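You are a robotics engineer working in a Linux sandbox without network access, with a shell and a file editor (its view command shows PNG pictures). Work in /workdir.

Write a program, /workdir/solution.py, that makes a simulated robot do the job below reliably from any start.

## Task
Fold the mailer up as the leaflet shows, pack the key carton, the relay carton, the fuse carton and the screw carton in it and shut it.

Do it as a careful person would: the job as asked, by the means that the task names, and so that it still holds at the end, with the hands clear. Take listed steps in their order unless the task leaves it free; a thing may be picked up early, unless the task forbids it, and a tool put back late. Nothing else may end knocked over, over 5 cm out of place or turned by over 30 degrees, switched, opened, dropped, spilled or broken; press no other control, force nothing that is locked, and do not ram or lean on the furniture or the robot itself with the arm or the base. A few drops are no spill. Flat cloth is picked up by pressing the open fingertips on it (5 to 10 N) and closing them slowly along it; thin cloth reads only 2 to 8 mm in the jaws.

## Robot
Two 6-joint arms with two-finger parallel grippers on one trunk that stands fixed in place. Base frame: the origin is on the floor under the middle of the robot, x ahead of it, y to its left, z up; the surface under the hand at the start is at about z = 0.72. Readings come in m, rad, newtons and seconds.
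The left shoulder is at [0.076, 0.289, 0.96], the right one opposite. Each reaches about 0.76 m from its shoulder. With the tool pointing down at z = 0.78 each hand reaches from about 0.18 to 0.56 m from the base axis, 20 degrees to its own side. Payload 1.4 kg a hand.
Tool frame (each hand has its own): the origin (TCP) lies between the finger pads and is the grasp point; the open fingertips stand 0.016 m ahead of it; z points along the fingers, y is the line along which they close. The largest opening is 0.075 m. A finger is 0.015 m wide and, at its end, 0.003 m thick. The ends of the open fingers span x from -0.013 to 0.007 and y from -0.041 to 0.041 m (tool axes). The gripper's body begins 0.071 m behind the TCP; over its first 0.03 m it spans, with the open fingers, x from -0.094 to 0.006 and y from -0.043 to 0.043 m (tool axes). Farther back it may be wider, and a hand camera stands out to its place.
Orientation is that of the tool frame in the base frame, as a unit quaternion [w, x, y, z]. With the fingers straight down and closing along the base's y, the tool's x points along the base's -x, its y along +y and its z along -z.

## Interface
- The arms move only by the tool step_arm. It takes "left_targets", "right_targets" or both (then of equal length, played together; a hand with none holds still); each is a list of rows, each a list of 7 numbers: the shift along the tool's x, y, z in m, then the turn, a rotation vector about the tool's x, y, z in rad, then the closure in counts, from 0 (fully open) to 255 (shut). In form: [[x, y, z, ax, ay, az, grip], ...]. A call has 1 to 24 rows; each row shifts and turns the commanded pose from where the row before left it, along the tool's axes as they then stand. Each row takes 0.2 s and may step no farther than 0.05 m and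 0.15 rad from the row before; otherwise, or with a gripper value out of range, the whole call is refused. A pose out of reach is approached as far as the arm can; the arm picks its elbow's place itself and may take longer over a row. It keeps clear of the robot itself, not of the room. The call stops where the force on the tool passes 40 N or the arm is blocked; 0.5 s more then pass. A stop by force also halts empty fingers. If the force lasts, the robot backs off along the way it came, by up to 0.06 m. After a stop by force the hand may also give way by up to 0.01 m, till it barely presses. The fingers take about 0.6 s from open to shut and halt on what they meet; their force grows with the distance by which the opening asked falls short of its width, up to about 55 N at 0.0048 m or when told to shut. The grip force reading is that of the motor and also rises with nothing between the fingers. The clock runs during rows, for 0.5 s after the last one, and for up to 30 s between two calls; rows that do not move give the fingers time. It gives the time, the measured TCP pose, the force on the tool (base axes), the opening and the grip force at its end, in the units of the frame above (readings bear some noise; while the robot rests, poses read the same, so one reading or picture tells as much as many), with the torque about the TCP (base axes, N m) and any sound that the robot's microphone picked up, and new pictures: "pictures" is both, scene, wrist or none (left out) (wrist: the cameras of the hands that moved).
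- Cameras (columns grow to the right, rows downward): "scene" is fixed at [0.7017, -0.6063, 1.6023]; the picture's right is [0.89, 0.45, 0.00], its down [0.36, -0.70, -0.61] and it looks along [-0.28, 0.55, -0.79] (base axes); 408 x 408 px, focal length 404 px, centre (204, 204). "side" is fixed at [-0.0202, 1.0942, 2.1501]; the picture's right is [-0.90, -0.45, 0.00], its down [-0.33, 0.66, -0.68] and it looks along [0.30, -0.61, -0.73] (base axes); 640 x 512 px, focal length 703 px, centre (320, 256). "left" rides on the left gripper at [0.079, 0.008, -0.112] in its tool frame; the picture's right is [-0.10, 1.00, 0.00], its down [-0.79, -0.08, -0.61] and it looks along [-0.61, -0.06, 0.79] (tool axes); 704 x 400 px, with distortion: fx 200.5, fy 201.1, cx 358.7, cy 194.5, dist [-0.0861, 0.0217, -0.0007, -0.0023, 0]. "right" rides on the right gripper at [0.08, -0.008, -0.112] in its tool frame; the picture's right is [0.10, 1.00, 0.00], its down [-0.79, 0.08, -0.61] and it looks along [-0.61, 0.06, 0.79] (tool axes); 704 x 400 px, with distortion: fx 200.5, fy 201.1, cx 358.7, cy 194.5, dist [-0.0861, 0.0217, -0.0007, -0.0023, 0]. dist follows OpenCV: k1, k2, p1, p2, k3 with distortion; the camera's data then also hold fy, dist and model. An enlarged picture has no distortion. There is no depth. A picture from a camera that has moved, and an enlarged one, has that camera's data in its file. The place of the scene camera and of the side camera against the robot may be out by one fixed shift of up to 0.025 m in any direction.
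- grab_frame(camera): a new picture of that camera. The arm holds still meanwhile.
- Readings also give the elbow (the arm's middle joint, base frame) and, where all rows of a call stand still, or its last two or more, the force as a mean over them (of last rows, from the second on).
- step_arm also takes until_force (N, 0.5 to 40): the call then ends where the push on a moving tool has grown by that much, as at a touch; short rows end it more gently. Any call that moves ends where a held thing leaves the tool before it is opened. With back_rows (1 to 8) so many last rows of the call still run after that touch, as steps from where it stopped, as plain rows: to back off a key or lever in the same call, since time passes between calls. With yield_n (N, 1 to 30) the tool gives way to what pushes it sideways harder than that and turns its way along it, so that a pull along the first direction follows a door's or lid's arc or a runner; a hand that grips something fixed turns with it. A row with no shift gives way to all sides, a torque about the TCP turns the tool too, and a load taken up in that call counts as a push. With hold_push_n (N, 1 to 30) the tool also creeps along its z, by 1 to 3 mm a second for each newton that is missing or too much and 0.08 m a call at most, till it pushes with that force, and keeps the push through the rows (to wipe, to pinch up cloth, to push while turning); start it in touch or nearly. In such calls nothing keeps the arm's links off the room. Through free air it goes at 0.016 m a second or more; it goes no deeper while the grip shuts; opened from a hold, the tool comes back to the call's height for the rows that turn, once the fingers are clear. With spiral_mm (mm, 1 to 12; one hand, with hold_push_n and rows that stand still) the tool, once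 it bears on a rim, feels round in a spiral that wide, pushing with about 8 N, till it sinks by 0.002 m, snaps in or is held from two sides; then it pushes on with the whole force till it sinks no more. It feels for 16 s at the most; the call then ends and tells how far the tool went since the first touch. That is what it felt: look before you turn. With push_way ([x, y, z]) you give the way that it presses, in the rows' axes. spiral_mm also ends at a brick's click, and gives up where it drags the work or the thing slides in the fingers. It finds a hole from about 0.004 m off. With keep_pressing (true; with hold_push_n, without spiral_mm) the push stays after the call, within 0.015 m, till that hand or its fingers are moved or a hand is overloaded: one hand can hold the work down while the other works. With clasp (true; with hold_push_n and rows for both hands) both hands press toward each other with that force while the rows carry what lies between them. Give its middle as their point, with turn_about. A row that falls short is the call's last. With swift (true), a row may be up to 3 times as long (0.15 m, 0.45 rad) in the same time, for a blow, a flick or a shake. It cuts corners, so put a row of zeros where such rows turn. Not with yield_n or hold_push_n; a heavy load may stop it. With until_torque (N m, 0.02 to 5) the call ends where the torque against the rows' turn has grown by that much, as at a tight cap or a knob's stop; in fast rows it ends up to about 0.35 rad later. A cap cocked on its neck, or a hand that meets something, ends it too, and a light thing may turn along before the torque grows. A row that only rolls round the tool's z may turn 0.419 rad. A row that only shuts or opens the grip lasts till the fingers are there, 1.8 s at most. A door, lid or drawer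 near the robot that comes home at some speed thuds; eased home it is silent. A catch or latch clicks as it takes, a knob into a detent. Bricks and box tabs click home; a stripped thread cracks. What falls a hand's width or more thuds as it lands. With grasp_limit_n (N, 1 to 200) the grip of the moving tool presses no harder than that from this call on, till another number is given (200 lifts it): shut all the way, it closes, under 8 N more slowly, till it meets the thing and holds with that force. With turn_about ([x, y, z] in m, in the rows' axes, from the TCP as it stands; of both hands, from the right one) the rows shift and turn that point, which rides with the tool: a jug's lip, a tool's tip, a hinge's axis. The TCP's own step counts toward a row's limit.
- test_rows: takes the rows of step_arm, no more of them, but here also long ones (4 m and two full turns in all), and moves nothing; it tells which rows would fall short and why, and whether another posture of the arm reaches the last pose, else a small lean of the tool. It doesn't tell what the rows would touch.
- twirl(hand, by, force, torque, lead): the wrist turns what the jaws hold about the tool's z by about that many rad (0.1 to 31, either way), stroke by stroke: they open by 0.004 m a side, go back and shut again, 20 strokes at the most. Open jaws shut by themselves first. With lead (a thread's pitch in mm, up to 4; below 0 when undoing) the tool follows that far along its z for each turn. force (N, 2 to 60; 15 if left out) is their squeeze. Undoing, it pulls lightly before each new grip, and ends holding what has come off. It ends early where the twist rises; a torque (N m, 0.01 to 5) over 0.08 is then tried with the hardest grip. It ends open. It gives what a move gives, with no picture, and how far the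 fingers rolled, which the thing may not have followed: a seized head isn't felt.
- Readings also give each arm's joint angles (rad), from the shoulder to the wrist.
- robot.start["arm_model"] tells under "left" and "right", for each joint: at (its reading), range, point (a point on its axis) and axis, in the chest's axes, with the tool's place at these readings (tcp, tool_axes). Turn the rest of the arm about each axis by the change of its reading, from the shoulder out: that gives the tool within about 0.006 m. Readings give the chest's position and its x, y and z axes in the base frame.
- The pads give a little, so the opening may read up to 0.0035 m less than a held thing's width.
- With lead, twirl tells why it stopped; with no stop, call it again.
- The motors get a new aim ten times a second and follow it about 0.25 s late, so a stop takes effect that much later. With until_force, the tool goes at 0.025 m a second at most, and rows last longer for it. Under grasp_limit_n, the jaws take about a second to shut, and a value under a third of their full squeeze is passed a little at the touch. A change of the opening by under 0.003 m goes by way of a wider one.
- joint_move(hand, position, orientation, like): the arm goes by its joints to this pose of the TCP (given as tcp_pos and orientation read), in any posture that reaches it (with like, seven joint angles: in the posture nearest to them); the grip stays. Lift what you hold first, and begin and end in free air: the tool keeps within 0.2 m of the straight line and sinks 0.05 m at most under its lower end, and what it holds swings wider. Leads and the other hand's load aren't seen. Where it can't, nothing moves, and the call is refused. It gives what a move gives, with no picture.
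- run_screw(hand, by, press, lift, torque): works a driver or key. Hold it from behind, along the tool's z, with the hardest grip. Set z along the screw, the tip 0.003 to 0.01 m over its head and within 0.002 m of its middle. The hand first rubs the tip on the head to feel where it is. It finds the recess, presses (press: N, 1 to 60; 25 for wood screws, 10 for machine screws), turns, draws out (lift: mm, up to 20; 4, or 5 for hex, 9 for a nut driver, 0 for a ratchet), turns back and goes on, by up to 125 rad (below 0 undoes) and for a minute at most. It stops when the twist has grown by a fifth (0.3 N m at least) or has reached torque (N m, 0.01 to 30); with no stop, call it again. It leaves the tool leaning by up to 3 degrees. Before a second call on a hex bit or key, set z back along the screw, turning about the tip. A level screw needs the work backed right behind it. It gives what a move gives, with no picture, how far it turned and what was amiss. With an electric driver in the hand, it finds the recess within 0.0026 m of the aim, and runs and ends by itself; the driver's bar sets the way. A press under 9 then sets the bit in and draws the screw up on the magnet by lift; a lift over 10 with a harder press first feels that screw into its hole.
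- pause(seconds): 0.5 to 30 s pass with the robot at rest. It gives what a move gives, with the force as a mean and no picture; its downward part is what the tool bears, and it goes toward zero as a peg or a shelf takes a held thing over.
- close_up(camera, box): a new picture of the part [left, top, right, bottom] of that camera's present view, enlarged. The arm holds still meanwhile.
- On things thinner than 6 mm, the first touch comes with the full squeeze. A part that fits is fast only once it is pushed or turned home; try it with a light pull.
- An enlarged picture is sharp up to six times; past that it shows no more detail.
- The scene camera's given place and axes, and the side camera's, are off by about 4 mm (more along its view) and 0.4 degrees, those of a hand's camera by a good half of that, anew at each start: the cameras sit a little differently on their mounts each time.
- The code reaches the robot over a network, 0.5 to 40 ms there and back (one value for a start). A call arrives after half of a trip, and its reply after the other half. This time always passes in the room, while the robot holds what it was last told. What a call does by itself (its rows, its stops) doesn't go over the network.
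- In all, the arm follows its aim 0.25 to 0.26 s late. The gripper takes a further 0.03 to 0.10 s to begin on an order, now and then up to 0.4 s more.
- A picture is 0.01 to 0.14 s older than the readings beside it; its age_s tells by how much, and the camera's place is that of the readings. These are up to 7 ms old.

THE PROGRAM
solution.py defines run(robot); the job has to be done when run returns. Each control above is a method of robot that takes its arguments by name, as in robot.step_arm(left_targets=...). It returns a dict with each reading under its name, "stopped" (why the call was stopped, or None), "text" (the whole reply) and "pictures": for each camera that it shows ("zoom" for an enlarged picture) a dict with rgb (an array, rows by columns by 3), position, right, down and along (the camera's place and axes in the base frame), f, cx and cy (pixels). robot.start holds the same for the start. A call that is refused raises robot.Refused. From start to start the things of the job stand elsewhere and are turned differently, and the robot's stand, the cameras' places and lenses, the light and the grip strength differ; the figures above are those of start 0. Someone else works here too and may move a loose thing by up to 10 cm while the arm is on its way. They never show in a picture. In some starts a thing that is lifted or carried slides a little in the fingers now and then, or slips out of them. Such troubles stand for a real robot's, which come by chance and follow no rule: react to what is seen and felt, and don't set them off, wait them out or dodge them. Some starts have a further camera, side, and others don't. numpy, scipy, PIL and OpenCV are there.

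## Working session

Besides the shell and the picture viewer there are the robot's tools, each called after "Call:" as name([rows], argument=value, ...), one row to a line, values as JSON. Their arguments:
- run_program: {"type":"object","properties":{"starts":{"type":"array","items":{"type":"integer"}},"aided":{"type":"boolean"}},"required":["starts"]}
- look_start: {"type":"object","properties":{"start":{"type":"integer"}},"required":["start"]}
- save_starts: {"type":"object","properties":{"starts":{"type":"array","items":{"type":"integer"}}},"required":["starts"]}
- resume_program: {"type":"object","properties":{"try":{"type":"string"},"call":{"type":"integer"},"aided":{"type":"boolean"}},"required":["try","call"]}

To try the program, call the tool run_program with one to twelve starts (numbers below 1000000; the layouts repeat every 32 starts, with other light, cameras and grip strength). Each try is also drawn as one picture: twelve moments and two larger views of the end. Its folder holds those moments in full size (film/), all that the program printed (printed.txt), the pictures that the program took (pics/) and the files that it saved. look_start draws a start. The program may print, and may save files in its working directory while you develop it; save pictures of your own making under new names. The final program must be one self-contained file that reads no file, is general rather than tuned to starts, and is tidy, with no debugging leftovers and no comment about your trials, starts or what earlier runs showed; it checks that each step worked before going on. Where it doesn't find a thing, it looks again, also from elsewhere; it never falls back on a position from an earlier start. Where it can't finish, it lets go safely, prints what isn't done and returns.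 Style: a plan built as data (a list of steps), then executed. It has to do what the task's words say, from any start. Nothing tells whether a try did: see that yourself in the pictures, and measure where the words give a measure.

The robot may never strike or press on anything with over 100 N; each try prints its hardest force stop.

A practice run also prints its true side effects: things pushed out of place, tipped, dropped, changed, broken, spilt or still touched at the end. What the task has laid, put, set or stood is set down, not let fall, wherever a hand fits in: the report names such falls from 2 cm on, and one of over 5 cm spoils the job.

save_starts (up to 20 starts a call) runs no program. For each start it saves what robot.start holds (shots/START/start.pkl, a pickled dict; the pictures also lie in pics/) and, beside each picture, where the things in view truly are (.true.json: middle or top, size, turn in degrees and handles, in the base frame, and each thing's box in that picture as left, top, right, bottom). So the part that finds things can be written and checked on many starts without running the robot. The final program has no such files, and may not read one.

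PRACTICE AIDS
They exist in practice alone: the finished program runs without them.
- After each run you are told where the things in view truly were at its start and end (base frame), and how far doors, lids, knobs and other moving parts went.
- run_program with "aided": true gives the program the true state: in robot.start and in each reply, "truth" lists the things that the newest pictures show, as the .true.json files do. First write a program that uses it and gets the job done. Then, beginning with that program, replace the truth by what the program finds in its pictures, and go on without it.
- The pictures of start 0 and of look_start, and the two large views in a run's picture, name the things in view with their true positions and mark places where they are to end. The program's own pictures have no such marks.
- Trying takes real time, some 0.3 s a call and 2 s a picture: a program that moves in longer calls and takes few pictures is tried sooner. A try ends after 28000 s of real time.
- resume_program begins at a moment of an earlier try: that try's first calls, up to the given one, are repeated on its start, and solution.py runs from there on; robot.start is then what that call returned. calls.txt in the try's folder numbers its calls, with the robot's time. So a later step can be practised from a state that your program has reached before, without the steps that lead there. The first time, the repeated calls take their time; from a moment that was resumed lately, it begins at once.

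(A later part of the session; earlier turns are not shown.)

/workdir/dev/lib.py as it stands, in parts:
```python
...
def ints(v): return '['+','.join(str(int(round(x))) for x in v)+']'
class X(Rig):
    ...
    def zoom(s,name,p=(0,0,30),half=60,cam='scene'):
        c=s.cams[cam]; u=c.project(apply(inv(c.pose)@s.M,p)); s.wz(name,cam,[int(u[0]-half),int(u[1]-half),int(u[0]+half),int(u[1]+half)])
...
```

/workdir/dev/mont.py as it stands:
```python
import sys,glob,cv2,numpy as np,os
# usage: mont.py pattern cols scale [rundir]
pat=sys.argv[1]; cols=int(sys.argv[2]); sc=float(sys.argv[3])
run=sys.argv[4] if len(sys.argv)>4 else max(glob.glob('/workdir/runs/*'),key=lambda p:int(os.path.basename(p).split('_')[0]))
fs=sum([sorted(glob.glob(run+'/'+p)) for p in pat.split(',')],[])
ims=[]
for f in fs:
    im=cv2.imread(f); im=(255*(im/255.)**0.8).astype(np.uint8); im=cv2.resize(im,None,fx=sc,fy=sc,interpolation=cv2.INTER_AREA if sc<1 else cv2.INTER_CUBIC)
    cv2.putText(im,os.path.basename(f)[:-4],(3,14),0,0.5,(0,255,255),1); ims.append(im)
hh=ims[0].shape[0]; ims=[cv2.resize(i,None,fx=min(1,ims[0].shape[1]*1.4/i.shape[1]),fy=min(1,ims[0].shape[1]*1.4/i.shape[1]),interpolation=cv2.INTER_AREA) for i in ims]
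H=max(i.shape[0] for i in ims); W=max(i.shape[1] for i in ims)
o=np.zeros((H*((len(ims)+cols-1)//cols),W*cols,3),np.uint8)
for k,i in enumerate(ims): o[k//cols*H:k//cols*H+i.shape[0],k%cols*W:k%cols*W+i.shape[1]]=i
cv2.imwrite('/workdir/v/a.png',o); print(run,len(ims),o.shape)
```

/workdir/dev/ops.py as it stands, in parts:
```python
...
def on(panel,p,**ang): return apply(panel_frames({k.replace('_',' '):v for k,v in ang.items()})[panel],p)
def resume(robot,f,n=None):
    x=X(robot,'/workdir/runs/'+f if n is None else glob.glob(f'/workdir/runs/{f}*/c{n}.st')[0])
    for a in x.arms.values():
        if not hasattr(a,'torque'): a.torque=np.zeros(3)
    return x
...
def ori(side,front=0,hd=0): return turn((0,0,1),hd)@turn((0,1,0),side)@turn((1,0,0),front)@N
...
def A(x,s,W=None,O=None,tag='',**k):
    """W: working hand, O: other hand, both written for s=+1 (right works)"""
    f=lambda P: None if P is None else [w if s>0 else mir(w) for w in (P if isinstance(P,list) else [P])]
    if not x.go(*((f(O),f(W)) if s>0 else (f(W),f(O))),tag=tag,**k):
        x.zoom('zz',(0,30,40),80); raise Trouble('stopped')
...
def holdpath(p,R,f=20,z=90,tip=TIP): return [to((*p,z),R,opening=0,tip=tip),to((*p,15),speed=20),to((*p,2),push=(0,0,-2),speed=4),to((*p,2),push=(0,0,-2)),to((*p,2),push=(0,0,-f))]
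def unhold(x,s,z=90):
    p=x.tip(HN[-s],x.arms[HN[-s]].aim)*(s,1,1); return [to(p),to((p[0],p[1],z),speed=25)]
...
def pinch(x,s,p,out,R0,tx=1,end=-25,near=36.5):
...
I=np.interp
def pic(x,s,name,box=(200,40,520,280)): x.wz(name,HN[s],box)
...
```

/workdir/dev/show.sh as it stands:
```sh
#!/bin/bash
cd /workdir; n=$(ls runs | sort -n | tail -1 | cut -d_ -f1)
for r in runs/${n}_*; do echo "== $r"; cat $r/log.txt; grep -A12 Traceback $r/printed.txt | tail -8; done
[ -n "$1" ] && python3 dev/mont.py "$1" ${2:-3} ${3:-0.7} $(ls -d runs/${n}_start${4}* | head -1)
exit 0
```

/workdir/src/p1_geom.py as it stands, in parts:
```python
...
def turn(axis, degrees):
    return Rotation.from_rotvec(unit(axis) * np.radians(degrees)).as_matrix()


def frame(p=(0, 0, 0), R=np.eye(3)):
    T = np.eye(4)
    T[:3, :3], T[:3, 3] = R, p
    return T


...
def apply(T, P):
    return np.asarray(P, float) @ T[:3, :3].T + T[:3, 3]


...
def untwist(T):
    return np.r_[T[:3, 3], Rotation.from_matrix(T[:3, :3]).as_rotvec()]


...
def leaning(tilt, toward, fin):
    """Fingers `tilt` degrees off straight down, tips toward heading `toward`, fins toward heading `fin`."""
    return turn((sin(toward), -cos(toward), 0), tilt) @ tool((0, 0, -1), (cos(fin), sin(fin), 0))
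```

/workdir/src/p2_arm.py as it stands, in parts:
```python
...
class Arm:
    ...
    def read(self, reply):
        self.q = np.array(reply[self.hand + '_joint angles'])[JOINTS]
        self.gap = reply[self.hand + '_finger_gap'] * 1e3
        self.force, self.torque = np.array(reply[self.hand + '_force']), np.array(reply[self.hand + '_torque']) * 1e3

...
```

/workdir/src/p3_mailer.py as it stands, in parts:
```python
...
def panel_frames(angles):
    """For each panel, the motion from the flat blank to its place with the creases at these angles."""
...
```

View /workdir/v/a.png

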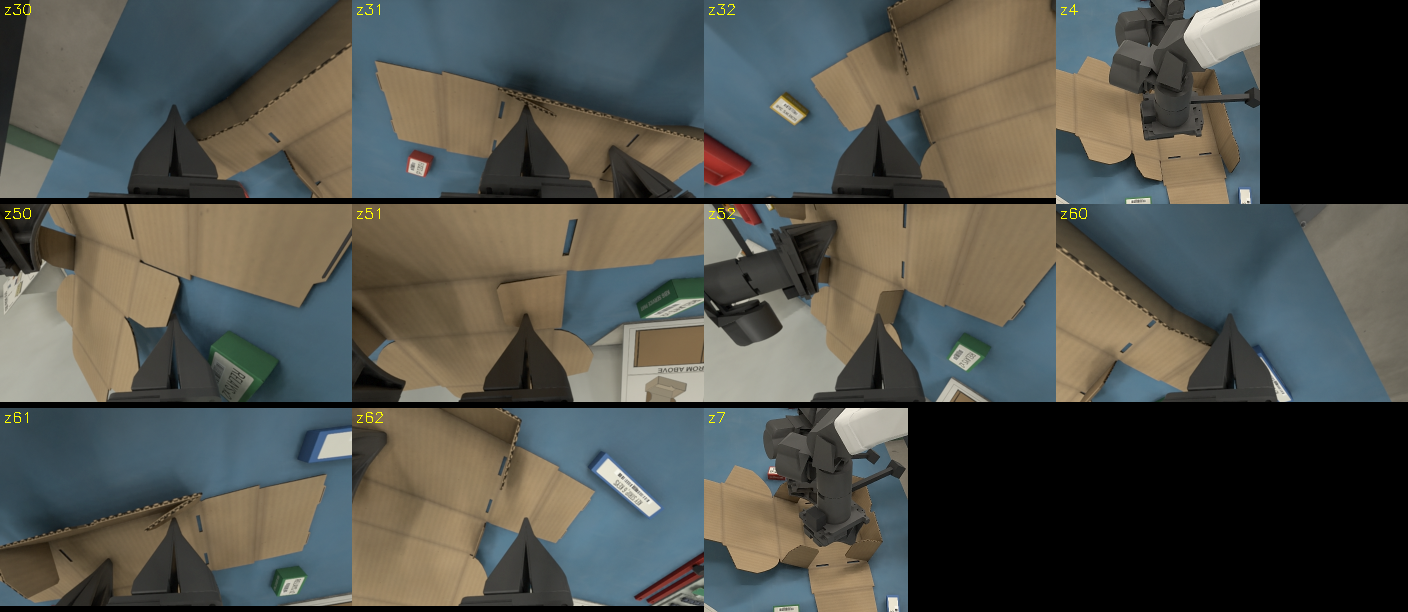

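```bash
cd /workdir; cat >> dev/ops.py <<'EOF'
def nudge_front(x,s,w):
    P=lambda a,f=0: to(on('front',(80,-61.5-46,-5),front=a),leaning(0,0,35),push=(0,f,0),tip=TIP,opening=0)
    p=P(w-20)['p']
    A(x,s,[to((p[0],p[1],95),leaning(0,0,35)),to(p,speed=15),P(w),P(80,1),P(92,3)],speed=6,tag='nudge',wait=2)
    A(x,s,[P(75),P(60),to((110,-95,100),speed=20)],speed=10,tag='off')
def ear_grip(x,s,w,rel=35,tag='g'):
    def P(a,up=0,f=0,**k):
        R=ori(0,rel-(90-a)); p=on('right back ear',(140,96.5,1.4),back=a,right_back_ear=90)
        return to(p-R[:,2]*up,R,push=(0,0,-f),tip=(0,0,0),**k)
    A(x,s,[P(w,70,opening=50),P(w,0,speed=12)],tag='over',wait=2); pic(x,s,tag+'0')
    A(x,s,P(w,0,opening=0),tag='grip',grasp_limit_n=200,wait=3)
    A(x,s,[P(a,0,I(a,(w,70),(1,4))) for a in np.linspace(w,90,7)]+[P(91,0,15)],speed=8,spin=.08,tag='pull',wait=2); pic(x,s,tag+'1')
EOF
cat > solution.py <<'EOF'
import sys; sys.path.insert(0,'/workdir/dev')
from ops import *
def run(robot):
    x=resume(robot,'033',135); s=-1
    nudge_front(x,s,64)
    A(x,s,to((130,0,130),N),unhold(x,s,110)+[to((-160,0,110),N)],tag='off'); x.zoom('z0',(0,30,40),70)
    pinch(x,1,(161,0),0,N,end=-33)
    A(x,1,to((260,0,70),ori(50,15),opening=0,tip=TIP)); pic(x,1,'z1')
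    ear_grip(x,-1,28,tag='z2'); x.zoom('z3',(0,30,40),70); pic(x,1,'z4')
    s=1
    def e1(a,r,f=1.2,P=1): 
        T=panel_frames({'right outer':a})['right outer']
        return to(apply(T,(103.2+r,-5,-3)),ori(I(a,(10,90),(50,20)),I(a,(0,60),(15,30))),push=T[:3,2]*f-T[:3,0]*P)
    A(x,s,[to((248,-5,15)),to((246,-5,2),speed=5),to((224,-5,2),push=(-1,0,0),speed=3)],tag='edge'); pic(x,s,'z5')
    A(x,s,[e1(a,r) for a,r in((8,121),(20,119),(35,117))],speed=10,tag='35'); pic(x,s,'z6')
    A(x,s,[e1(a,115) for a in(50,65,80,92)],speed=15,tag='92'); pic(x,s,'z7'); x.zoom('z8',(0,30,40),70)
EOF
```

```text
(no output)
```

Call:
resume_program(try="033_start28", call=135, aided=true)

```text
start 28: the program crashed; ended at 286 s after 15 calls; force stops 0; side effects: none; picture: runs/034_start28/film.png
truly, at the start (base frame, m): mailer middle [0.373, -0.12, 0.721], turned -91.0 degrees; key carton middle [0.305, 0.154, 0.728], turned -101.0 degrees; mailer inside top [0.377, -0.12, 0.723], turned -91.0 degrees; relay carton middle [0.5, 0.094, 0.73], turned -6.0 degrees; fuse carton middle [0.466, -0.332, 0.728], turned -17.0 degrees; screw carton middle [0.334, -0.416, 0.728], turned -169.0 degrees; mailer left front ear middle [0.283, 0.009, 0.721], turned to -0.0 degrees (shut 90.0, open 0.0); mailer left outer wall middle [0.375, 0.015, 0.721], turned to 0.0 degrees (shut 90.0, open 0.0); mailer left wall top middle [0.376, 0.05, 0.721], turned to 0.0 degrees (shut 90.0, open 0.0); mailer right front ear middle [0.28, -0.246, 0.721], turned to -0.0 degrees (shut 90.0, open 0.0); mailer front wall middle [0.28, -0.119, 0.721], turned to 0.0 degrees (shut 90.0, open 0.0); mailer right outer wall middle [0.371, -0.255, 0.721], turned to 0.0 degrees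 (shut 90.0, open 0.0); mailer left inner wall middle [0.376, 0.084, 0.721], turned to 0.0 degrees (shut 90.0, open 0.0); mailer right wall top middle [0.371, -0.29, 0.721], turned to 0.0 degrees (shut 90.0, open 0.0); mailer right inner wall middle [0.37, -0.324, 0.721], turned to 0.0 degrees (shut 90.0, open 0.0); mailer right back ear middle [0.463, -0.249, 0.721], turned to 0.0 degrees (shut 90.0, open 0.0)
truly, at the end (base frame, m): mailer middle [0.375, -0.121, 0.722], turned -92.0 degrees; key carton middle [0.305, 0.154, 0.728], turned -101.0 degrees; relay carton middle [0.5, 0.094, 0.73], turned -6.0 degrees; fuse carton middle [0.466, -0.332, 0.728], turned -17.0 degrees; screw carton middle [0.334, -0.416, 0.728], turned -169.0 degrees; mailer right inner wall middle [0.367, -0.324, 0.727], turned to 8.6 degrees (shut 90.0, open 0.0); mailer left back ear middle [0.453, -0.023, 0.76], turned to 89.0 degrees (shut 90.0, open 0.0); mailer left front ear middle [0.339, -0.017, 0.756], turned to 85.6 degrees (shut 90.0, open 0.0); mailer right wall top middle [0.368, -0.29, 0.722], turned to 0.9 degrees (shut 90.0, open 0.0); mailer left outer wall middle [0.38, 0.014, 0.722], turned to 0.0 degrees (shut 90.0, open 0.0); mailer left wall top middle [0.381, 0.049, 0.722], turned to -0.0 degrees (shut 90.0, open 0.0); mailer right outer wall middle [0.37, -0.255, 0.722], turned to -0.0 degrees (shut 90.0, open 0.0); mailer left inner wall middle [0.383, 0.083, 0.722], turned to 0.0 degrees (shut 90.0, open 0.0); mailer left lid wing middle [0.548, -0.012, 0.782], turned to 0.0 degrees (shut 90.0, open 0.0); mailer right front ear middle [0.331, -0.22, 0.756], turned to 88.2 degrees (shut 90.0, open 0.0); mailer front wall middle [0.308, -0.118, 0.752], turned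 to 80.2 degrees (shut 90.0, open 0.0)
truly, parts that move: mailer left front ear turns from 90 (shut) to 0 (open) degrees: -0 at the start, -12.2 to 163.1 on the way, 85.6 at the end; mailer left outer wall turns from 90 (shut) to 0 (open) degrees: 0 at the start, 0 to 0.1 on the way, 0 at the end; mailer left wall top turns from 90 (shut) to 0 (open) degrees: 0 at the start, -0.1 to 0 on the way, -0 at the end; mailer right front ear turns from 90 (shut) to 0 (open) degrees: -0 at the start, -12.2 to 168.1 on the way, 88.2 at the end; mailer front wall turns from 90 (shut) to 0 (open) degrees: 0 at the start, 0 to 92.2 on the way, 80.2 at the end; mailer right outer wall turns from 90 (shut) to 0 (open) degrees: 0 at the start, -0.1 to 0.1 on the way, -0 at the end; mailer left inner wall turns from 90 (shut) to 0 (open) degrees: 0 at the start, 0 to 0 on the way, 0 at the end; mailer right wall top turns from 90 (shut) to 0 (open) degrees: 0 at the start, -0.1 to 8.5 on the way, 0.9 at the end
Traceback (most recent call last):
  File "solution.py", line 9, in run
    ear_grip(x,-1,28,tag='z2'); x.zoom('z3',(0,30,40),70); pic(x,1,'z4')
    ~~~~~~~~^^^^^^^^^^^^^^^^^^
  File "/workdir/dev/ops.py", line 89, in ear_grip
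    A(x,s,[P(w,70,opening=50),P(w,0,speed=12)],tag='over',wait=2); pic(x,s,tag+'0')
    ~^^^^^^^^^^^^^^^^^^^^^^^^^^^^^^^^^^^^^^^^^^^^^^^^^^^^^^^^^^^^
  File "/workdir/dev/ops.py", line 42, in A
    x.zoom('zz',(0,30,40),80); raise Trouble('stopped')
                               ^^^^^^^^^^^^^^^^^^^^^^^^
lib.Trouble: stopped
```

```bash
cd /workdir; dev/show.sh 'z*.png' 4 0.75
```

```text
== runs/034_start28
#137 nudge L[-84,-67,58] e[-4,-1,10] F[-3,-5,6] 
#138 off L[-109,-96,99] e[1,-1,-1] F[1,1,0] 
#139 off L[-133,0,129] e[-3,0,-1] F[-1,-2,0] R[161,0,110] e[1,0,0] F[-1,-1,1] 
    z0 lbe=89 lfe=86 rbe=88 rfe=88 M[-4,1,1],1,0
#141 press R[163,0,1] e[2,0,-1] F[-3,0,22] 
#142 pinch R[165,0,1] e[4,0,-1] F[-1,0,22] gap66.4 
#143 roll R[165,0,2] e[4,0,0] F[1,0,19] gap66.2 
#144 roll R[162,-1,-1] e[1,-1,-3] F[2,-2,18] gap63.0 
#145 open R[167,-2,3] e[6,-2,0] F[2,-2,7] 
#146 up R[163,1,51] e[2,1,1] F[1,0,-1] 
#147  R[261,-1,70] e[1,-1,0] F[-2,-1,2] 
    z1 F=80 lbe=89 lfe=86 rfe=88 riw=9 rwt=1 M[-4,1,2],1,0
#149 over L[-126,20,138] e[0,0,0] F[0,-1,-1] !!room[0.62 1.13 0.6  1.53 1.5  0.67]  | left hand out of reach, approached as far as the arm can: row 1 (row 1: joint 4 at its end (1 is at the shoulder); short by 0.004 m and 0.017 rad)
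    zz lbe=89 lfe=86 rfe=88 riw=9 rwt=1 M[-4,1,2],1,0
  File "solution.py", line 9, in run
    ear_grip(x,-1,28,tag='z2'); x.zoom('z3',(0,30,40),70); pic(x,1,'z4')
    ~~~~~~~~^^^^^^^^^^^^^^^^^^
  File "/workdir/dev/ops.py", line 89, in ear_grip
    A(x,s,[P(w,70,opening=50),P(w,0,speed=12)],tag='over',wait=2); pic(x,s,tag+'0')
    ~^^^^^^^^^^^^^^^^^^^^^^^^^^^^^^^^^^^^^^^^^^^^^^^^^^^^^^^^^^^^
  File "/workdir/dev/ops.py", line 42, in A
    x.zoom('zz',(0,30,40),80); raise Trouble('stopped')
runs/034_start28 3 (306, 1712, 3)
```

View /workdir/v/a.png

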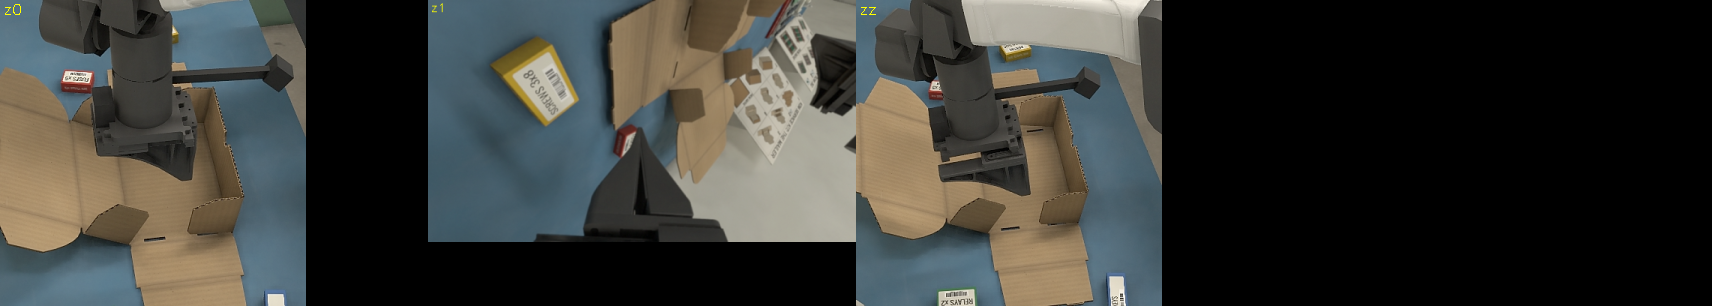

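```bash
cd /workdir; cat >> dev/ops.py <<'EOF'
def ear_grip(x,s,w,tag='g'):
    def P(a,up=0,f=0,**k):
        R=ori(0,I(a,(w,90),(10,33))); p=on('right back ear',(136,94.5,1.4),back=a,right_back_ear=90)
        return to(p-R[:,2]*up,R,push=np.array((0,-f,0))*(a<88)+(0,0,-15*(a>90)-f*(a>60)),tip=(0,0,8),**k)
    A(x,s,P(w,70,opening=50),holdpath((-45,-15),ori(0,28),z=110),tag='over',wait=2)
    A(x,s,P(w,0,speed=12),tag='over',wait=2); pic(x,s,tag+'0')
    A(x,s,P(w,0,opening=0),tag='grip',grasp_limit_n=14,wait=2)
    A(x,s,[P(a,0,I(a,(w,70),(1,3))) for a in np.linspace(w,90,7)]+[P(91)],speed=8,spin=.08,tag='pull',wait=2); pic(x,s,tag+'1')
    A(x,s,P(91),unhold(x,s,110)+[to((-200,-15,110))],grasp_limit_n=200,tag='firm')
EOF
python3 - <<'EOF'
s=open('/workdir/solution.py').read()
a=s.index("    x=resume"); b=s.index("    ear_grip")
s=s[:a]+"    x=resume(robot,'034',148); A(x,1,to((200,-15,120),ori(0,28)))\n"+s[b:]
s=s.replace("A(x,s,[to((248,-5,15))","A(x,s,[to((255,-5,70),ori(50,15)),to((248,-5,15))")
open('/workdir/solution.py','w').write(s)
EOF
```

```text
(no output)
```

Call:
resume_program(try="034_start28", call=148, aided=true)

```text
start 28: the program crashed; ended at 291 s after 3 calls; force stops 0; side effects: kit box is still touched; picture: runs/035_start28/film.png
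truly, at the start (base frame, m): mailer middle [0.373, -0.12, 0.721], turned -91.0 degrees; key carton middle [0.305, 0.154, 0.728], turned -101.0 degrees; mailer inside top [0.377, -0.12, 0.723], turned -91.0 degrees; relay carton middle [0.5, 0.094, 0.73], turned -6.0 degrees; fuse carton middle [0.466, -0.332, 0.728], turned -17.0 degrees; screw carton middle [0.334, -0.416, 0.728], turned -169.0 degrees; mailer left front ear middle [0.283, 0.009, 0.721], turned to -0.0 degrees (shut 90.0, open 0.0); mailer left outer wall middle [0.375, 0.015, 0.721], turned to 0.0 degrees (shut 90.0, open 0.0); mailer left wall top middle [0.376, 0.05, 0.721], turned to 0.0 degrees (shut 90.0, open 0.0); mailer right front ear middle [0.28, -0.246, 0.721], turned to -0.0 degrees (shut 90.0, open 0.0); mailer front wall middle [0.28, -0.119, 0.721], turned to 0.0 degrees (shut 90.0, open 0.0); mailer right outer wall middle [0.371, -0.255, 0.721], turned to 0.0 degrees (shut 90.0, open 0.0); mailer left inner wall middle [0.376, 0.084, 0.721], turned to 0.0 degrees (shut 90.0, open 0.0); mailer right wall top middle [0.371, -0.29, 0.721], turned to 0.0 degrees (shut 90.0, open 0.0); mailer right inner wall middle [0.37, -0.324, 0.721], turned to 0.0 degrees (shut 90.0, open 0.0); mailer right back ear middle [0.463, -0.249, 0.721], turned to 0.0 degrees (shut 90.0, open 0.0)
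truly, at the end (base frame, m): mailer middle [0.375, -0.121, 0.721], turned -92.0 degrees; key carton middle [0.305, 0.154, 0.728], turned -101.0 degrees; mailer inside top [0.379, -0.121, 0.723], turned -92.0 degrees; relay carton middle [0.5, 0.094, 0.73], turned -6.0 degrees; fuse carton middle [0.466, -0.332, 0.728], turned -17.0 degrees; screw carton middle [0.334, -0.416, 0.728], turned -169.0 degrees; mailer right front ear middle [0.332, -0.22, 0.756], turned to 88.2 degrees (shut 90.0, open 0.0); mailer front wall middle [0.308, -0.118, 0.752], turned to 80.2 degrees (shut 90.0, open 0.0); mailer left back ear middle [0.453, -0.023, 0.76], turned to 89.0 degrees (shut 90.0, open 0.0); mailer right outer wall middle [0.37, -0.255, 0.722], turned to 0.0 degrees (shut 90.0, open 0.0); mailer right back ear middle [0.445, -0.224, 0.76], turned to 87.6 degrees (shut 90.0, open 0.0); mailer right wall top middle [0.368, -0.29, 0.722], turned to 0.9 degrees (shut 90.0, open 0.0); mailer left lid wing middle [0.548, -0.012, 0.783], turned to 0.0 degrees (shut 90.0, open 0.0); mailer back wall middle [0.464, -0.124, 0.737], turned to 29.5 degrees (shut 90.0, open 0.0); mailer left front ear middle [0.339, -0.017, 0.756], turned to 85.6 degrees (shut 90.0, open 0.0); mailer left outer wall middle [0.38, 0.014, 0.722], turned to 0.0 degrees (shut 90.0, open 0.0)
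truly, parts that move: mailer left front ear turns from 90 (shut) to 0 (open) degrees: -0 at the start, -0 to 85.8 on the way, 85.6 at the end; mailer left outer wall turns from 90 (shut) to 0 (open) degrees: 0 at the start, 0 to 0.1 on the way, 0 at the end; mailer left wall top turns from 90 (shut) to 0 (open) degrees: 0 at the start, -0.1 to 0 on the way, -0 at the end; mailer right front ear turns from 90 (shut) to 0 (open) degrees: -0 at the start, -0 to 88.3 on the way, 88.2 at the end; mailer front wall turns from 90 (shut) to 0 (open) degrees: 0 at the start, 0 to 92.2 on the way, 80.2 at the end; mailer right outer wall turns from 90 (shut) to 0 (open) degrees: 0 at the start, -0.1 to 0.1 on the way, 0 at the end; mailer left inner wall turns from 90 (shut) to 0 (open) degrees: 0 at the start, 0 to 0 on the way, 0 at the end; mailer right wall top turns from 90 (shut) to 0 (open) degrees: 0 at the start, -0.1 to 8.5 on the way, 0.9 at the end
Traceback (most recent call last):
  File "solution.py", line 5, in run
    ear_grip(x,-1,28,tag='z2'); x.zoom('z3',(0,30,40),70); pic(x,1,'z4')
    ~~~~~~~~^^^^^^^^^^^^^^^^^^
  File "/workdir/dev/ops.py", line 96, in ear_grip
    A(x,s,P(w,70,opening=50),holdpath((-45,-15),ori(0,28),z=110),tag='over',wait=2)
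    ~^^^^^^^^^^^^^^^^^^^^^^^^^^^^^^^^^^^^^^^^^^^^^^^^^^^^^^^^^^^^^^^^^^^^^^^^^^^^^^
  File "/workdir/dev/ops.py", line 42, in A
    x.zoom('zz',(0,30,40),80); raise Trouble('stopped')
                               ^^^^^^^^^^^^^^^^^^^^^^^^
lib.Trouble: stopped
```

```bash
cd /workdir; dev/show.sh 'z*.png' 4 0.5
```

```text
== runs/035_start28
#149  R[200,-15,122] e[0,0,2] F[1,1,-1] 
#150 over L[-101,60,118] e[0,0,0] F[-2,-3,0] R[45,-21,5] e[0,0,0] F[1,-2,20]  | right hand out of reach, approached as far as the arm can: row 19 (row 19: the arm would meet the robot's body; short by 0.015 m and 0.052 rad)
    zz B=30 F=80 lbe=89 lfe=86 rbe=88 rfe=88 rwt=1 M[-4,1,1],1,0
  File "solution.py", line 5, in run
    ear_grip(x,-1,28,tag='z2'); x.zoom('z3',(0,30,40),70); pic(x,1,'z4')
    ~~~~~~~~^^^^^^^^^^^^^^^^^^
  File "/workdir/dev/ops.py", line 96, in ear_grip
    A(x,s,P(w,70,opening=50),holdpath((-45,-15),ori(0,28),z=110),tag='over',wait=2)
    ~^^^^^^^^^^^^^^^^^^^^^^^^^^^^^^^^^^^^^^^^^^^^^^^^^^^^^^^^^^^^^^^^^^^^^^^^^^^^^^
  File "/workdir/dev/ops.py", line 42, in A
    x.zoom('zz',(0,30,40),80); raise Trouble('stopped')
runs/035_start28 1 (204, 816, 3)
```

View /workdir/v/a.png

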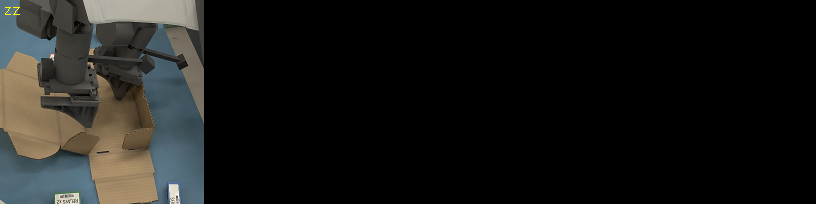

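```bash
cd /workdir; cat > solution.py <<'EOF'
import sys; sys.path.insert(0,'/workdir/dev')
from ops import *
import re
def run(robot):
    x=resume(robot,'034',148); a=x.arms['right']
    for phi,fin in((15,90),(30,90),(45,90),(0,90),(10,180),(25,180)):
        o=f'{phi} {fin}: '
        for z in(-20,20,60,100,150):
            R=turn((0,0,1),-90)@leaning(phi,90,fin)
            T0=frame((420,-200,720+z),R)@frame(-TIP)
            v=untwist(inv(a.sent)@T0); rows=[[*(v[:3]/1e3),*v[3:],255]]
            d=R.T@np.array([-.008,0,0]); rows+=[[*map(float,d),0,0,0,255]]*23
            t=robot.test_rows(right_targets=[[float(q) for q in r] for r in rows])['text']
            m=re.search(r'row (\d+)[^;]*?: ([^;]*);',t)
            if m:
                k=int(m.group(1)); X_=420-8*(k-1); cam=apply(frame((X_,-200,720+z),R)@frame(-TIP),(80,-8,-112))
                o+=f"z{z}: x{X_} cam{ints(cam[::2])} {m.group(2)[-12:]} | "
            else: o+=f'z{z}: ok | '
        x.p(o)
    x.p(t)
    A(x,1,to((200,-15,120),ori(0,0)))
    ear_grip(x,-1,28,tag='z2'); x.zoom('z3',(0,30,40),70); pic(x,1,'z4')
    s=1
    def e1(a,r,f=1.2,P=1): 
        T=panel_frames({'right outer':a})['right outer']
        return to(apply(T,(103.2+r,-5,-3)),ori(I(a,(10,90),(50,20)),I(a,(0,60),(15,28))),push=T[:3,2]*f-T[:3,0]*P)
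    A(x,s,[to((255,-5,70),ori(50,15)),to((248,-5,15)),to((246,-5,2),speed=5),to((224,-5,2),push=(-1,0,0),speed=3)],tag='edge'); pic(x,s,'z5')
    A(x,s,[e1(a,r) for a,r in((8,121),(20,119),(35,117))],speed=10,tag='35'); pic(x,s,'z6')
    A(x,s,[e1(a,115) for a in(50,65,80,92)],speed=15,tag='92'); pic(x,s,'z7'); x.zoom('z8',(0,30,40),70)
EOF
sed -i 's/holdpath((-45,-15),ori(0,28),z=110)/holdpath((-65,-33),leaning(12,15,0),z=110)/; s/unhold(x,s,110)+\[to((-200,-15,110))\]/unhold(x,s,110)+[to((-200,-30,110),N)]/' dev/ops.py
```

```text
(no output)
```

Call:
resume_program(try="034_start28", call=148, aided=true)

```text
start 28: the program ran to its end; ended at 320 s after 48 calls; force stops 0; side effects: kit box left back ear is still touched; kit box right inner is still touched; picture: runs/036_start28/film.png
truly, at the start (base frame, m): mailer middle [0.373, -0.12, 0.721], turned -91.0 degrees; key carton middle [0.305, 0.154, 0.728], turned -101.0 degrees; mailer inside top [0.377, -0.12, 0.723], turned -91.0 degrees; relay carton middle [0.5, 0.094, 0.73], turned -6.0 degrees; fuse carton middle [0.466, -0.332, 0.728], turned -17.0 degrees; screw carton middle [0.334, -0.416, 0.728], turned -169.0 degrees; mailer left front ear middle [0.283, 0.009, 0.721], turned to -0.0 degrees (shut 90.0, open 0.0); mailer left outer wall middle [0.375, 0.015, 0.721], turned to 0.0 degrees (shut 90.0, open 0.0); mailer left wall top middle [0.376, 0.05, 0.721], turned to 0.0 degrees (shut 90.0, open 0.0); mailer right front ear middle [0.28, -0.246, 0.721], turned to -0.0 degrees (shut 90.0, open 0.0); mailer front wall middle [0.28, -0.119, 0.721], turned to 0.0 degrees (shut 90.0, open 0.0); mailer right outer wall middle [0.371, -0.255, 0.721], turned to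 0.0 degrees (shut 90.0, open 0.0); mailer left inner wall middle [0.376, 0.084, 0.721], turned to 0.0 degrees (shut 90.0, open 0.0); mailer right wall top middle [0.371, -0.29, 0.721], turned to 0.0 degrees (shut 90.0, open 0.0); mailer right inner wall middle [0.37, -0.324, 0.721], turned to 0.0 degrees (shut 90.0, open 0.0); mailer right back ear middle [0.463, -0.249, 0.721], turned to 0.0 degrees (shut 90.0, open 0.0)
truly, at the end (base frame, m): mailer middle [0.372, -0.119, 0.723], turned -91.0 degrees; key carton middle [0.305, 0.154, 0.728], turned -101.0 degrees; mailer inside top [0.376, -0.119, 0.724], turned -91.0 degrees; relay carton middle [0.5, 0.094, 0.73], turned -6.0 degrees; fuse carton middle [0.466, -0.332, 0.728], turned -17.0 degrees; screw carton middle [0.334, -0.416, 0.728], turned -169.0 degrees; mailer left back ear middle [0.429, -0.02, 0.762], turned to 90.6 degrees (shut 90.0, open 0.0); mailer right inner wall middle [0.371, -0.228, 0.822], turned to 19.3 degrees (shut 90.0, open 0.0); mailer right wall top middle [0.37, -0.236, 0.789], turned to 7.7 degrees (shut 90.0, open 0.0); mailer left outer wall middle [0.375, 0.016, 0.722], turned to 1.1 degrees (shut 90.0, open 0.0); mailer left front ear middle [0.335, -0.016, 0.756], turned to 85.6 degrees (shut 90.0, open 0.0); mailer left wall top middle [0.375, 0.05, 0.722], turned to -0.0 degrees (shut 90.0, open 0.0); mailer right front ear middle [0.331, -0.219, 0.758], turned to 88.1 degrees (shut 90.0, open 0.0); mailer right outer wall middle [0.371, -0.229, 0.755], turned to 77.5 degrees (shut 90.0, open 0.0); mailer left lid wing middle [0.502, -0.005, 0.826], turned to 0.0 degrees (shut 90.0, open 0.0); mailer back wall middle [0.451, -0.12, 0.749], turned to 57.9 degrees (shut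 90.0, open 0.0)
truly, parts that move: mailer left front ear turns from 90 (shut) to 0 (open) degrees: -0 at the start, -0 to 85.6 on the way, 85.6 at the end; mailer left outer wall turns from 90 (shut) to 0 (open) degrees: 0 at the start, 0 to 1.1 on the way, 1.1 at the end; mailer left wall top turns from 90 (shut) to 0 (open) degrees: 0 at the start, 0 to 0 on the way, -0 at the end; mailer right front ear turns from 90 (shut) to 0 (open) degrees: -0 at the start, -0 to 88.2 on the way, 88.1 at the end; mailer front wall turns from 90 (shut) to 0 (open) degrees: 0 at the start, 0 to 80.2 on the way, 80.1 at the end; mailer right outer wall turns from 90 (shut) to 0 (open) degrees: 0 at the start, 0 to 77.5 on the way, 77.5 at the end; mailer left inner wall turns from 90 (shut) to 0 (open) degrees: 0 at the start, 0 to 0 on the way, 0 at the end; mailer right wall top turns from 90 (shut) to 0 (open) degrees: 0 at the start, 0 to 10.6 on the way, 7.7 at the end
```

```bash
cd /workdir; dev/show.sh 'z*.png' 4 0.5
```

```text
== runs/036_start28
15 90: z-20: x292 cam[183,803] robot's body | z20: x292 cam[183,843] robot's body | z60: ok | z100: ok | z150: ok | 
30 90: z-20: x300 cam[168,771] robot's body | z20: x316 cam[184,811] robot's body | z60: x316 cam[184,851] robot's body | z100: ok | z150: ok | 
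45 90: z-20: x292 cam[146,735] robot's body | z20: x324 cam[178,775] robot's body | z60: x324 cam[178,815] robot's body | z100: x324 cam[178,855] robot's body | z150: ok | 
0 90: z-20: x260 cam[181,828] robot's body | z20: ok | z60: ok | z100: ok | z150: ok | 
10 180: z-20: ok | z20: ok | z60: ok | z100: ok | z150: ok | 
25 180: z-20: x260 cam[213,819] robot's body | z20: x244 cam[197,859] robot's body | z60: x244 cam[197,899] robot's body | z100: ok | z150: ok | 
every row is in reach
#149  R[200,-14,121] e[0,1,1] F[1,-1,-2] 
#151 over L[-100,61,118] e[0,0,0] F[-2,-1,0] R[66,-40,3] e[1,-7,1] F[0,0,24] 
#152 over L[-102,71,48] e[-2,-3,-1] F[-1,-2,0] 
    z20 B=30 F=80 lbe=89 lfe=86 rfe=88 rwt=1 M[-4,1,1],1,0
#154 grip L[-102,72,43] e[-2,-2,-5] F[1,0,0] gap2.6 
#155 pull L[-100,46,45] e[0,21,11] F[0,4,13] gap2.6 
    z21 F=80 lbe=90 lfe=86 rbe=88 rfe=88 rwt=1 M[-6,-1,1],2,0
#157 firm L[-100,45,44] e[0,20,11] F[-1,3,14] gap2.6 R[201,-31,110] e[1,-1,0] F[0,-1,-2] 
    z3 B=58 lbe=90 lfe=86 rfe=88 riw=9 rwt=1 M[-5,-1,2],2,0
    z4 B=58 lbe=90 lfe=86 rfe=88 riw=9 rwt=1 M[-5,-1,2],2,0
#160 edge R[227,-5,3] e[3,0,1] F[4,2,-1] 
    z5 B=58 lbe=90 lfe=86 riw=12 rwt=2 M[-5,0,2],3,0
#162 35 R[199,-8,66] e[-2,-3,1] F[2,0,-1] 
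    z6 B=58 lbe=91 lfe=86 low=1 rfe=88 riw=24 row=18 rwt=11 M[-6,-1,3],2,1
#164 92 R[105,-8,116] e[1,-3,0] F[2,0,-1] 
    z7 B=58 lbe=91 lfe=86 low=1 rfe=88 riw=19 row=78 rwt=8 M[-6,-2,3],2,1
    z8 B=58 lbe=91 lfe=86 low=1 rfe=88 riw=19 row=78 rwt=8 M[-6,-2,3],2,1
runs/036_start28 8 (408, 1408, 3)
```

View /workdir/v/a.png

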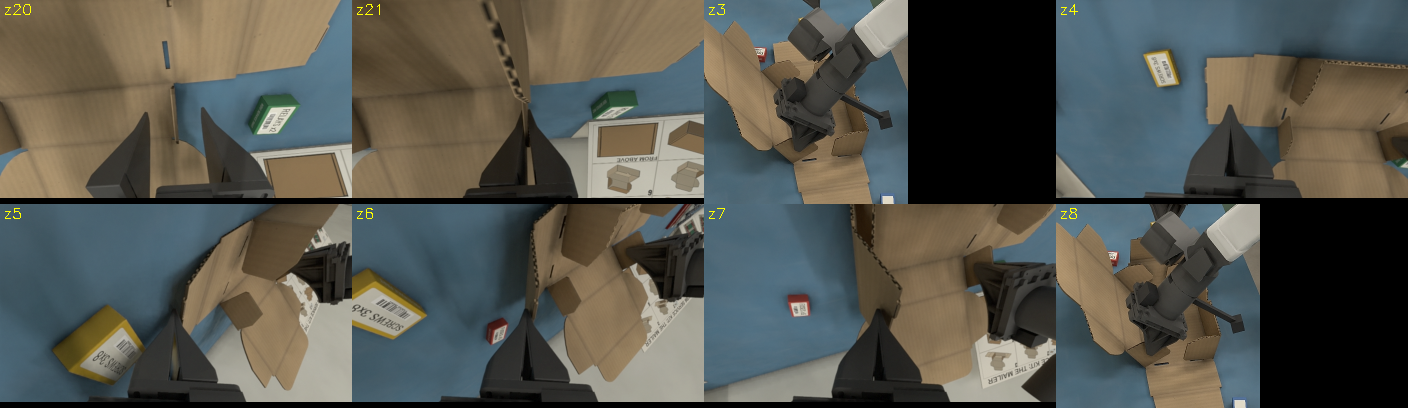

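```bash
cd /workdir; cat >> dev/ops.py <<'EOF'
def earP(a,phi,up=0,f=0,**k):
    R=ori(0,phi); p=on('right back ear',(138,94.5,1.4),back=a,right_back_ear=90)
    return to(p-R[:,2]*up,R,push=(0,0,-f),tip=(0,0,8),**k)
def ear_take(x,s,w,phi):
    A(x,s,[earP(w,phi+12,65,opening=45),earP(w,phi,0,speed=12)],tag='over',wait=2)
    A(x,s,earP(w,phi,opening=0),tag='grip',wait=2)
def ear_turn(x,s,w,w1,phi,f=4):
    A(x,s,[earP(a,phi+a-w,0,f) for a in np.linspace(w,w1,5)],speed=8,spin=.06,tag='turn',wait=2)
def e1(a,r,f=1.2,P=1): 
    T=panel_frames({'right outer':a})['right outer']
    return to(apply(T,(103.2+r,-5,-3)),ori(I(a,(10,90),(50,20)),I(a,(0,60),(15,28))),push=T[:3,2]*f-T[:3,0]*P)
def raise_side(x,s):
    A(x,s,[to((255,-5,70),ori(50,15),opening=0,tip=TIP),to((248,-5,15)),to((246,-5,2),speed=5),to((224,-5,2),push=(-1,0,0),speed=3)],tag='edge')
    A(x,s,[e1(a,r) for a,r in((8,121),(20,119),(35,117))],speed=10,tag='35')
    A(x,s,[e1(a,115) for a in(50,65,80,92)],speed=15,tag='92')
def e2(a,r=46,f=2.5,gap=0,side=None):
    T=panel_frames({'right outer':90,'right top':a/2,'right inner':a/2})['right inner']
    return to(apply(T,(173.2+r,-5,0)),ori(I(a,(0,90,140),(20,15,0)) if side is None else side,28),push=T[:3,2]*f,opening=gap,tip=(1,gap/2+I(a,(60,110),(3,0)),16))
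EOF
cat > solution.py <<'EOF'
import sys; sys.path.insert(0,'/workdir/dev')
from ops import *
def run(robot):
    x=resume(robot,'034',148); A(x,1,to((150,0,130),ori(0,10)),grasp_limit_n=200)
    ear_take(x,1,29,0); ear_turn(x,1,29,61,0); pic(x,-1,'z0')
    ear_take(x,-1,60,2); A(x,1,[earP(61,32,opening=45),earP(61,32),earP(61,32),earP(61,32,70,speed=15),to((220,-5,120))],tag='let go')
    ear_turn(x,-1,60,91,2); A(x,-1,earP(91,33,0,12),tag='press',wait=2); pic(x,1,'z1'); x.zoom('z2',(0,30,40),70)
    s=1; raise_side(x,s); pic(x,s,'z3')
    A(x,s,[e2(a) for a in(30,45,60)],speed=10,tag='60'); pic(x,s,'z4')
    A(x,s,[e2(a,gap=g) for a,g in((63,15),(66,30),(70,45),(75,62),(80,62),(95,62))],speed=5,tag='95'); pic(x,s,'z5')
    A(x,s,[e2(a,gap=g) for a,g in((110,58),(125,52),(140,43))],speed=5,tag='140'); pic(x,s,'z6')
    A(x,s,[e2(a,gap=g) for a,g in((155,31),(170,19),(180,0))],speed=5,tag='180',wait=3); pic(x,s,'z7'); pic(x,-1,'z8')
EOF
```

```text
(no output)
```

Call:
resume_program(try="034_start28", call=148, aided=true)

```text
start 28: the program ran to its end; ended at 327 s after 25 calls; force stops 0; side effects: kit box right front ear is still touched; kit box left back ear is still touched; kit box lid is still touched; kit box left dust is still touched; picture: runs/037_start28/film.png
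truly, at the start (base frame, m): mailer middle [0.373, -0.12, 0.721], turned -91.0 degrees; key carton middle [0.305, 0.154, 0.728], turned -101.0 degrees; mailer inside top [0.377, -0.12, 0.723], turned -91.0 degrees; relay carton middle [0.5, 0.094, 0.73], turned -6.0 degrees; fuse carton middle [0.466, -0.332, 0.728], turned -17.0 degrees; screw carton middle [0.334, -0.416, 0.728], turned -169.0 degrees; mailer left front ear middle [0.283, 0.009, 0.721], turned to -0.0 degrees (shut 90.0, open 0.0); mailer left outer wall middle [0.375, 0.015, 0.721], turned to 0.0 degrees (shut 90.0, open 0.0); mailer left wall top middle [0.376, 0.05, 0.721], turned to 0.0 degrees (shut 90.0, open 0.0); mailer right front ear middle [0.28, -0.246, 0.721], turned to -0.0 degrees (shut 90.0, open 0.0); mailer front wall middle [0.28, -0.119, 0.721], turned to 0.0 degrees (shut 90.0, open 0.0); mailer right outer wall middle [0.371, -0.255, 0.721], turned to 0.0 degrees (shut 90.0, open 0.0); mailer left inner wall middle [0.376, 0.084, 0.721], turned to 0.0 degrees (shut 90.0, open 0.0); mailer right wall top middle [0.371, -0.29, 0.721], turned to 0.0 degrees (shut 90.0, open 0.0); mailer right inner wall middle [0.37, -0.324, 0.721], turned to 0.0 degrees (shut 90.0, open 0.0); mailer right back ear middle [0.463, -0.249, 0.721], turned to 0.0 degrees (shut 90.0, open 0.0)
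truly, at the end (base frame, m): mailer middle [0.381, -0.119, 0.722], turned -91.0 degrees; key carton middle [0.305, 0.154, 0.728], turned -101.0 degrees; mailer inside top [0.385, -0.119, 0.723], turned -91.0 degrees; relay carton middle [0.5, 0.094, 0.73], turned -6.0 degrees; fuse carton middle [0.466, -0.332, 0.728], turned -17.0 degrees; screw carton middle [0.334, -0.416, 0.728], turned -169.0 degrees; mailer right front ear middle [0.337, -0.219, 0.757], turned to 88.4 degrees (shut 90.0, open 0.0); mailer left back ear middle [0.416, -0.02, 0.751], turned to 89.7 degrees (shut 90.0, open 0.0); mailer right outer wall middle [0.378, -0.251, 0.734], turned to 23.2 degrees (shut 90.0, open 0.0); mailer right back ear middle [0.411, -0.221, 0.751], turned to 87.8 degrees (shut 90.0, open 0.0); mailer left front ear middle [0.342, -0.016, 0.757], turned to 85.5 degrees (shut 90.0, open 0.0); mailer left outer wall middle [0.384, 0.016, 0.722], turned to 0.4 degrees (shut 90.0, open 0.0); mailer right wall top middle [0.377, -0.282, 0.75], turned to 37.3 degrees (shut 90.0, open 0.0); mailer right inner wall middle [0.377, -0.293, 0.782], turned to 10.7 degrees (shut 90.0, open 0.0); mailer left wall top middle [0.385, 0.051, 0.722], turned to -0.0 degrees (shut 90.0, open 0.0); mailer left lid wing middle [0.445, -0.005, 0.845], turned to 0.0 degrees (shut 90.0, open 0.0)
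truly, parts that move: mailer left front ear turns from 90 (shut) to 0 (open) degrees: -0 at the start, -0 to 85.6 on the way, 85.5 at the end; mailer left outer wall turns from 90 (shut) to 0 (open) degrees: 0 at the start, 0 to 0.5 on the way, 0.4 at the end; mailer left wall top turns from 90 (shut) to 0 (open) degrees: 0 at the start, 0 to 0 on the way, -0 at the end; mailer right front ear turns from 90 (shut) to 0 (open) degrees: -0 at the start, -0 to 88.4 on the way, 88.4 at the end; mailer front wall turns from 90 (shut) to 0 (open) degrees: 0 at the start, 0 to 80.2 on the way, 80.1 at the end; mailer right outer wall turns from 90 (shut) to 0 (open) degrees: 0 at the start, 0 to 56.3 on the way, 23.2 at the end; mailer left inner wall turns from 90 (shut) to 0 (open) degrees: 0 at the start, 0 to 0 on the way, 0 at the end; mailer right wall top turns from 90 (shut) to 0 (open) degrees: 0 at the start, 0 to 69.6 on the way, 37.3 at the end
```

```bash
cd /workdir; dev/show.sh 'z*.png' 3 0.65
```

```text
== runs/037_start28
#149  R[149,1,130] e[-1,1,0] F[-1,-1,-1] 
#150 over R[100,72,51] e[0,0,0] F[0,-2,-1] 
#151 grip R[100,72,51] e[0,0,0] F[0,-1,1] gap2.1 
#152 turn R[98,43,49] e[-2,-1,0] F[-1,2,4] gap2.1 
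    z0 B=61 lbe=89 lfe=86 rbe=89 rfe=88 riw=9 rlw=18 rwt=1 M[-4,3,1],-0,0
#154 over L[-99,44,53] e[1,-2,4] F[-2,-4,1] 
#155 grip L[-100,43,53] e[0,-2,4] F[-2,-4,2] gap2.2 
#156 let go R[220,-4,122] e[0,1,2] F[1,1,-1] 
#157 turn L[-99,19,36] e[1,-4,2] F[1,1,5] gap2.2 
#158 press L[-97,21,37] e[3,-2,3] F[2,0,13] gap2.2 
    z1 B=92 F=80 lbe=91 lfe=86 riw=9 rlw=18 M[-4,3,2],-0,0
    z2 B=92 F=80 lbe=91 lfe=86 riw=9 rlw=18 M[-4,3,2],-0,0
#161 edge R[224,-7,3] e[0,-2,1] F[3,1,0] 
#162 35 R[198,-6,66] e[-3,-1,1] F[2,0,0] 
#163 92 R[143,-6,109] e[39,-1,-7] F[11,-1,2] 
    z3 lbe=91 lfe=86 rfe=88 riw=21 rlw=19 row=56 rwt=9 M[-4,3,2],-0,0
#165 60 R[90,-13,81] e[29,-8,-14] F[0,1,0] 
    z4 lbe=93 lfe=86 rbe=88 rfe=88 riw=16 rlw=20 row=26 rwt=70 M[-13,3,1],-1,0
#167 95 R[59,-17,57] e[6,-12,-9] F[0,0,0] 
    z5 lbe=93 lfe=86 rbe=88 rfe=88 riw=11 row=26 rwt=38 M[-13,3,1],-1,0
#169 140 R[79,-15,26] e[13,-10,-7] F[1,-1,0] 
    z6 lbe=93 lfe=86 rbe=88 rfe=88 riw=11 row=26 rwt=38 M[-13,3,1],-1,0
#171 180 R[98,-3,19] e[3,2,1] F[-1,-1,1] gap2.2 
    z7 lbe=90 lfe=86 rbe=88 rfe=88 riw=11 row=23 rwt=37 M[-6,7,2],2,0
    z8 lbe=90 lfe=86 rbe=88 rfe=88 riw=11 row=23 rwt=37 M[-6,7,2],2,0
runs/037_start28 9 (795, 1374, 3)
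```

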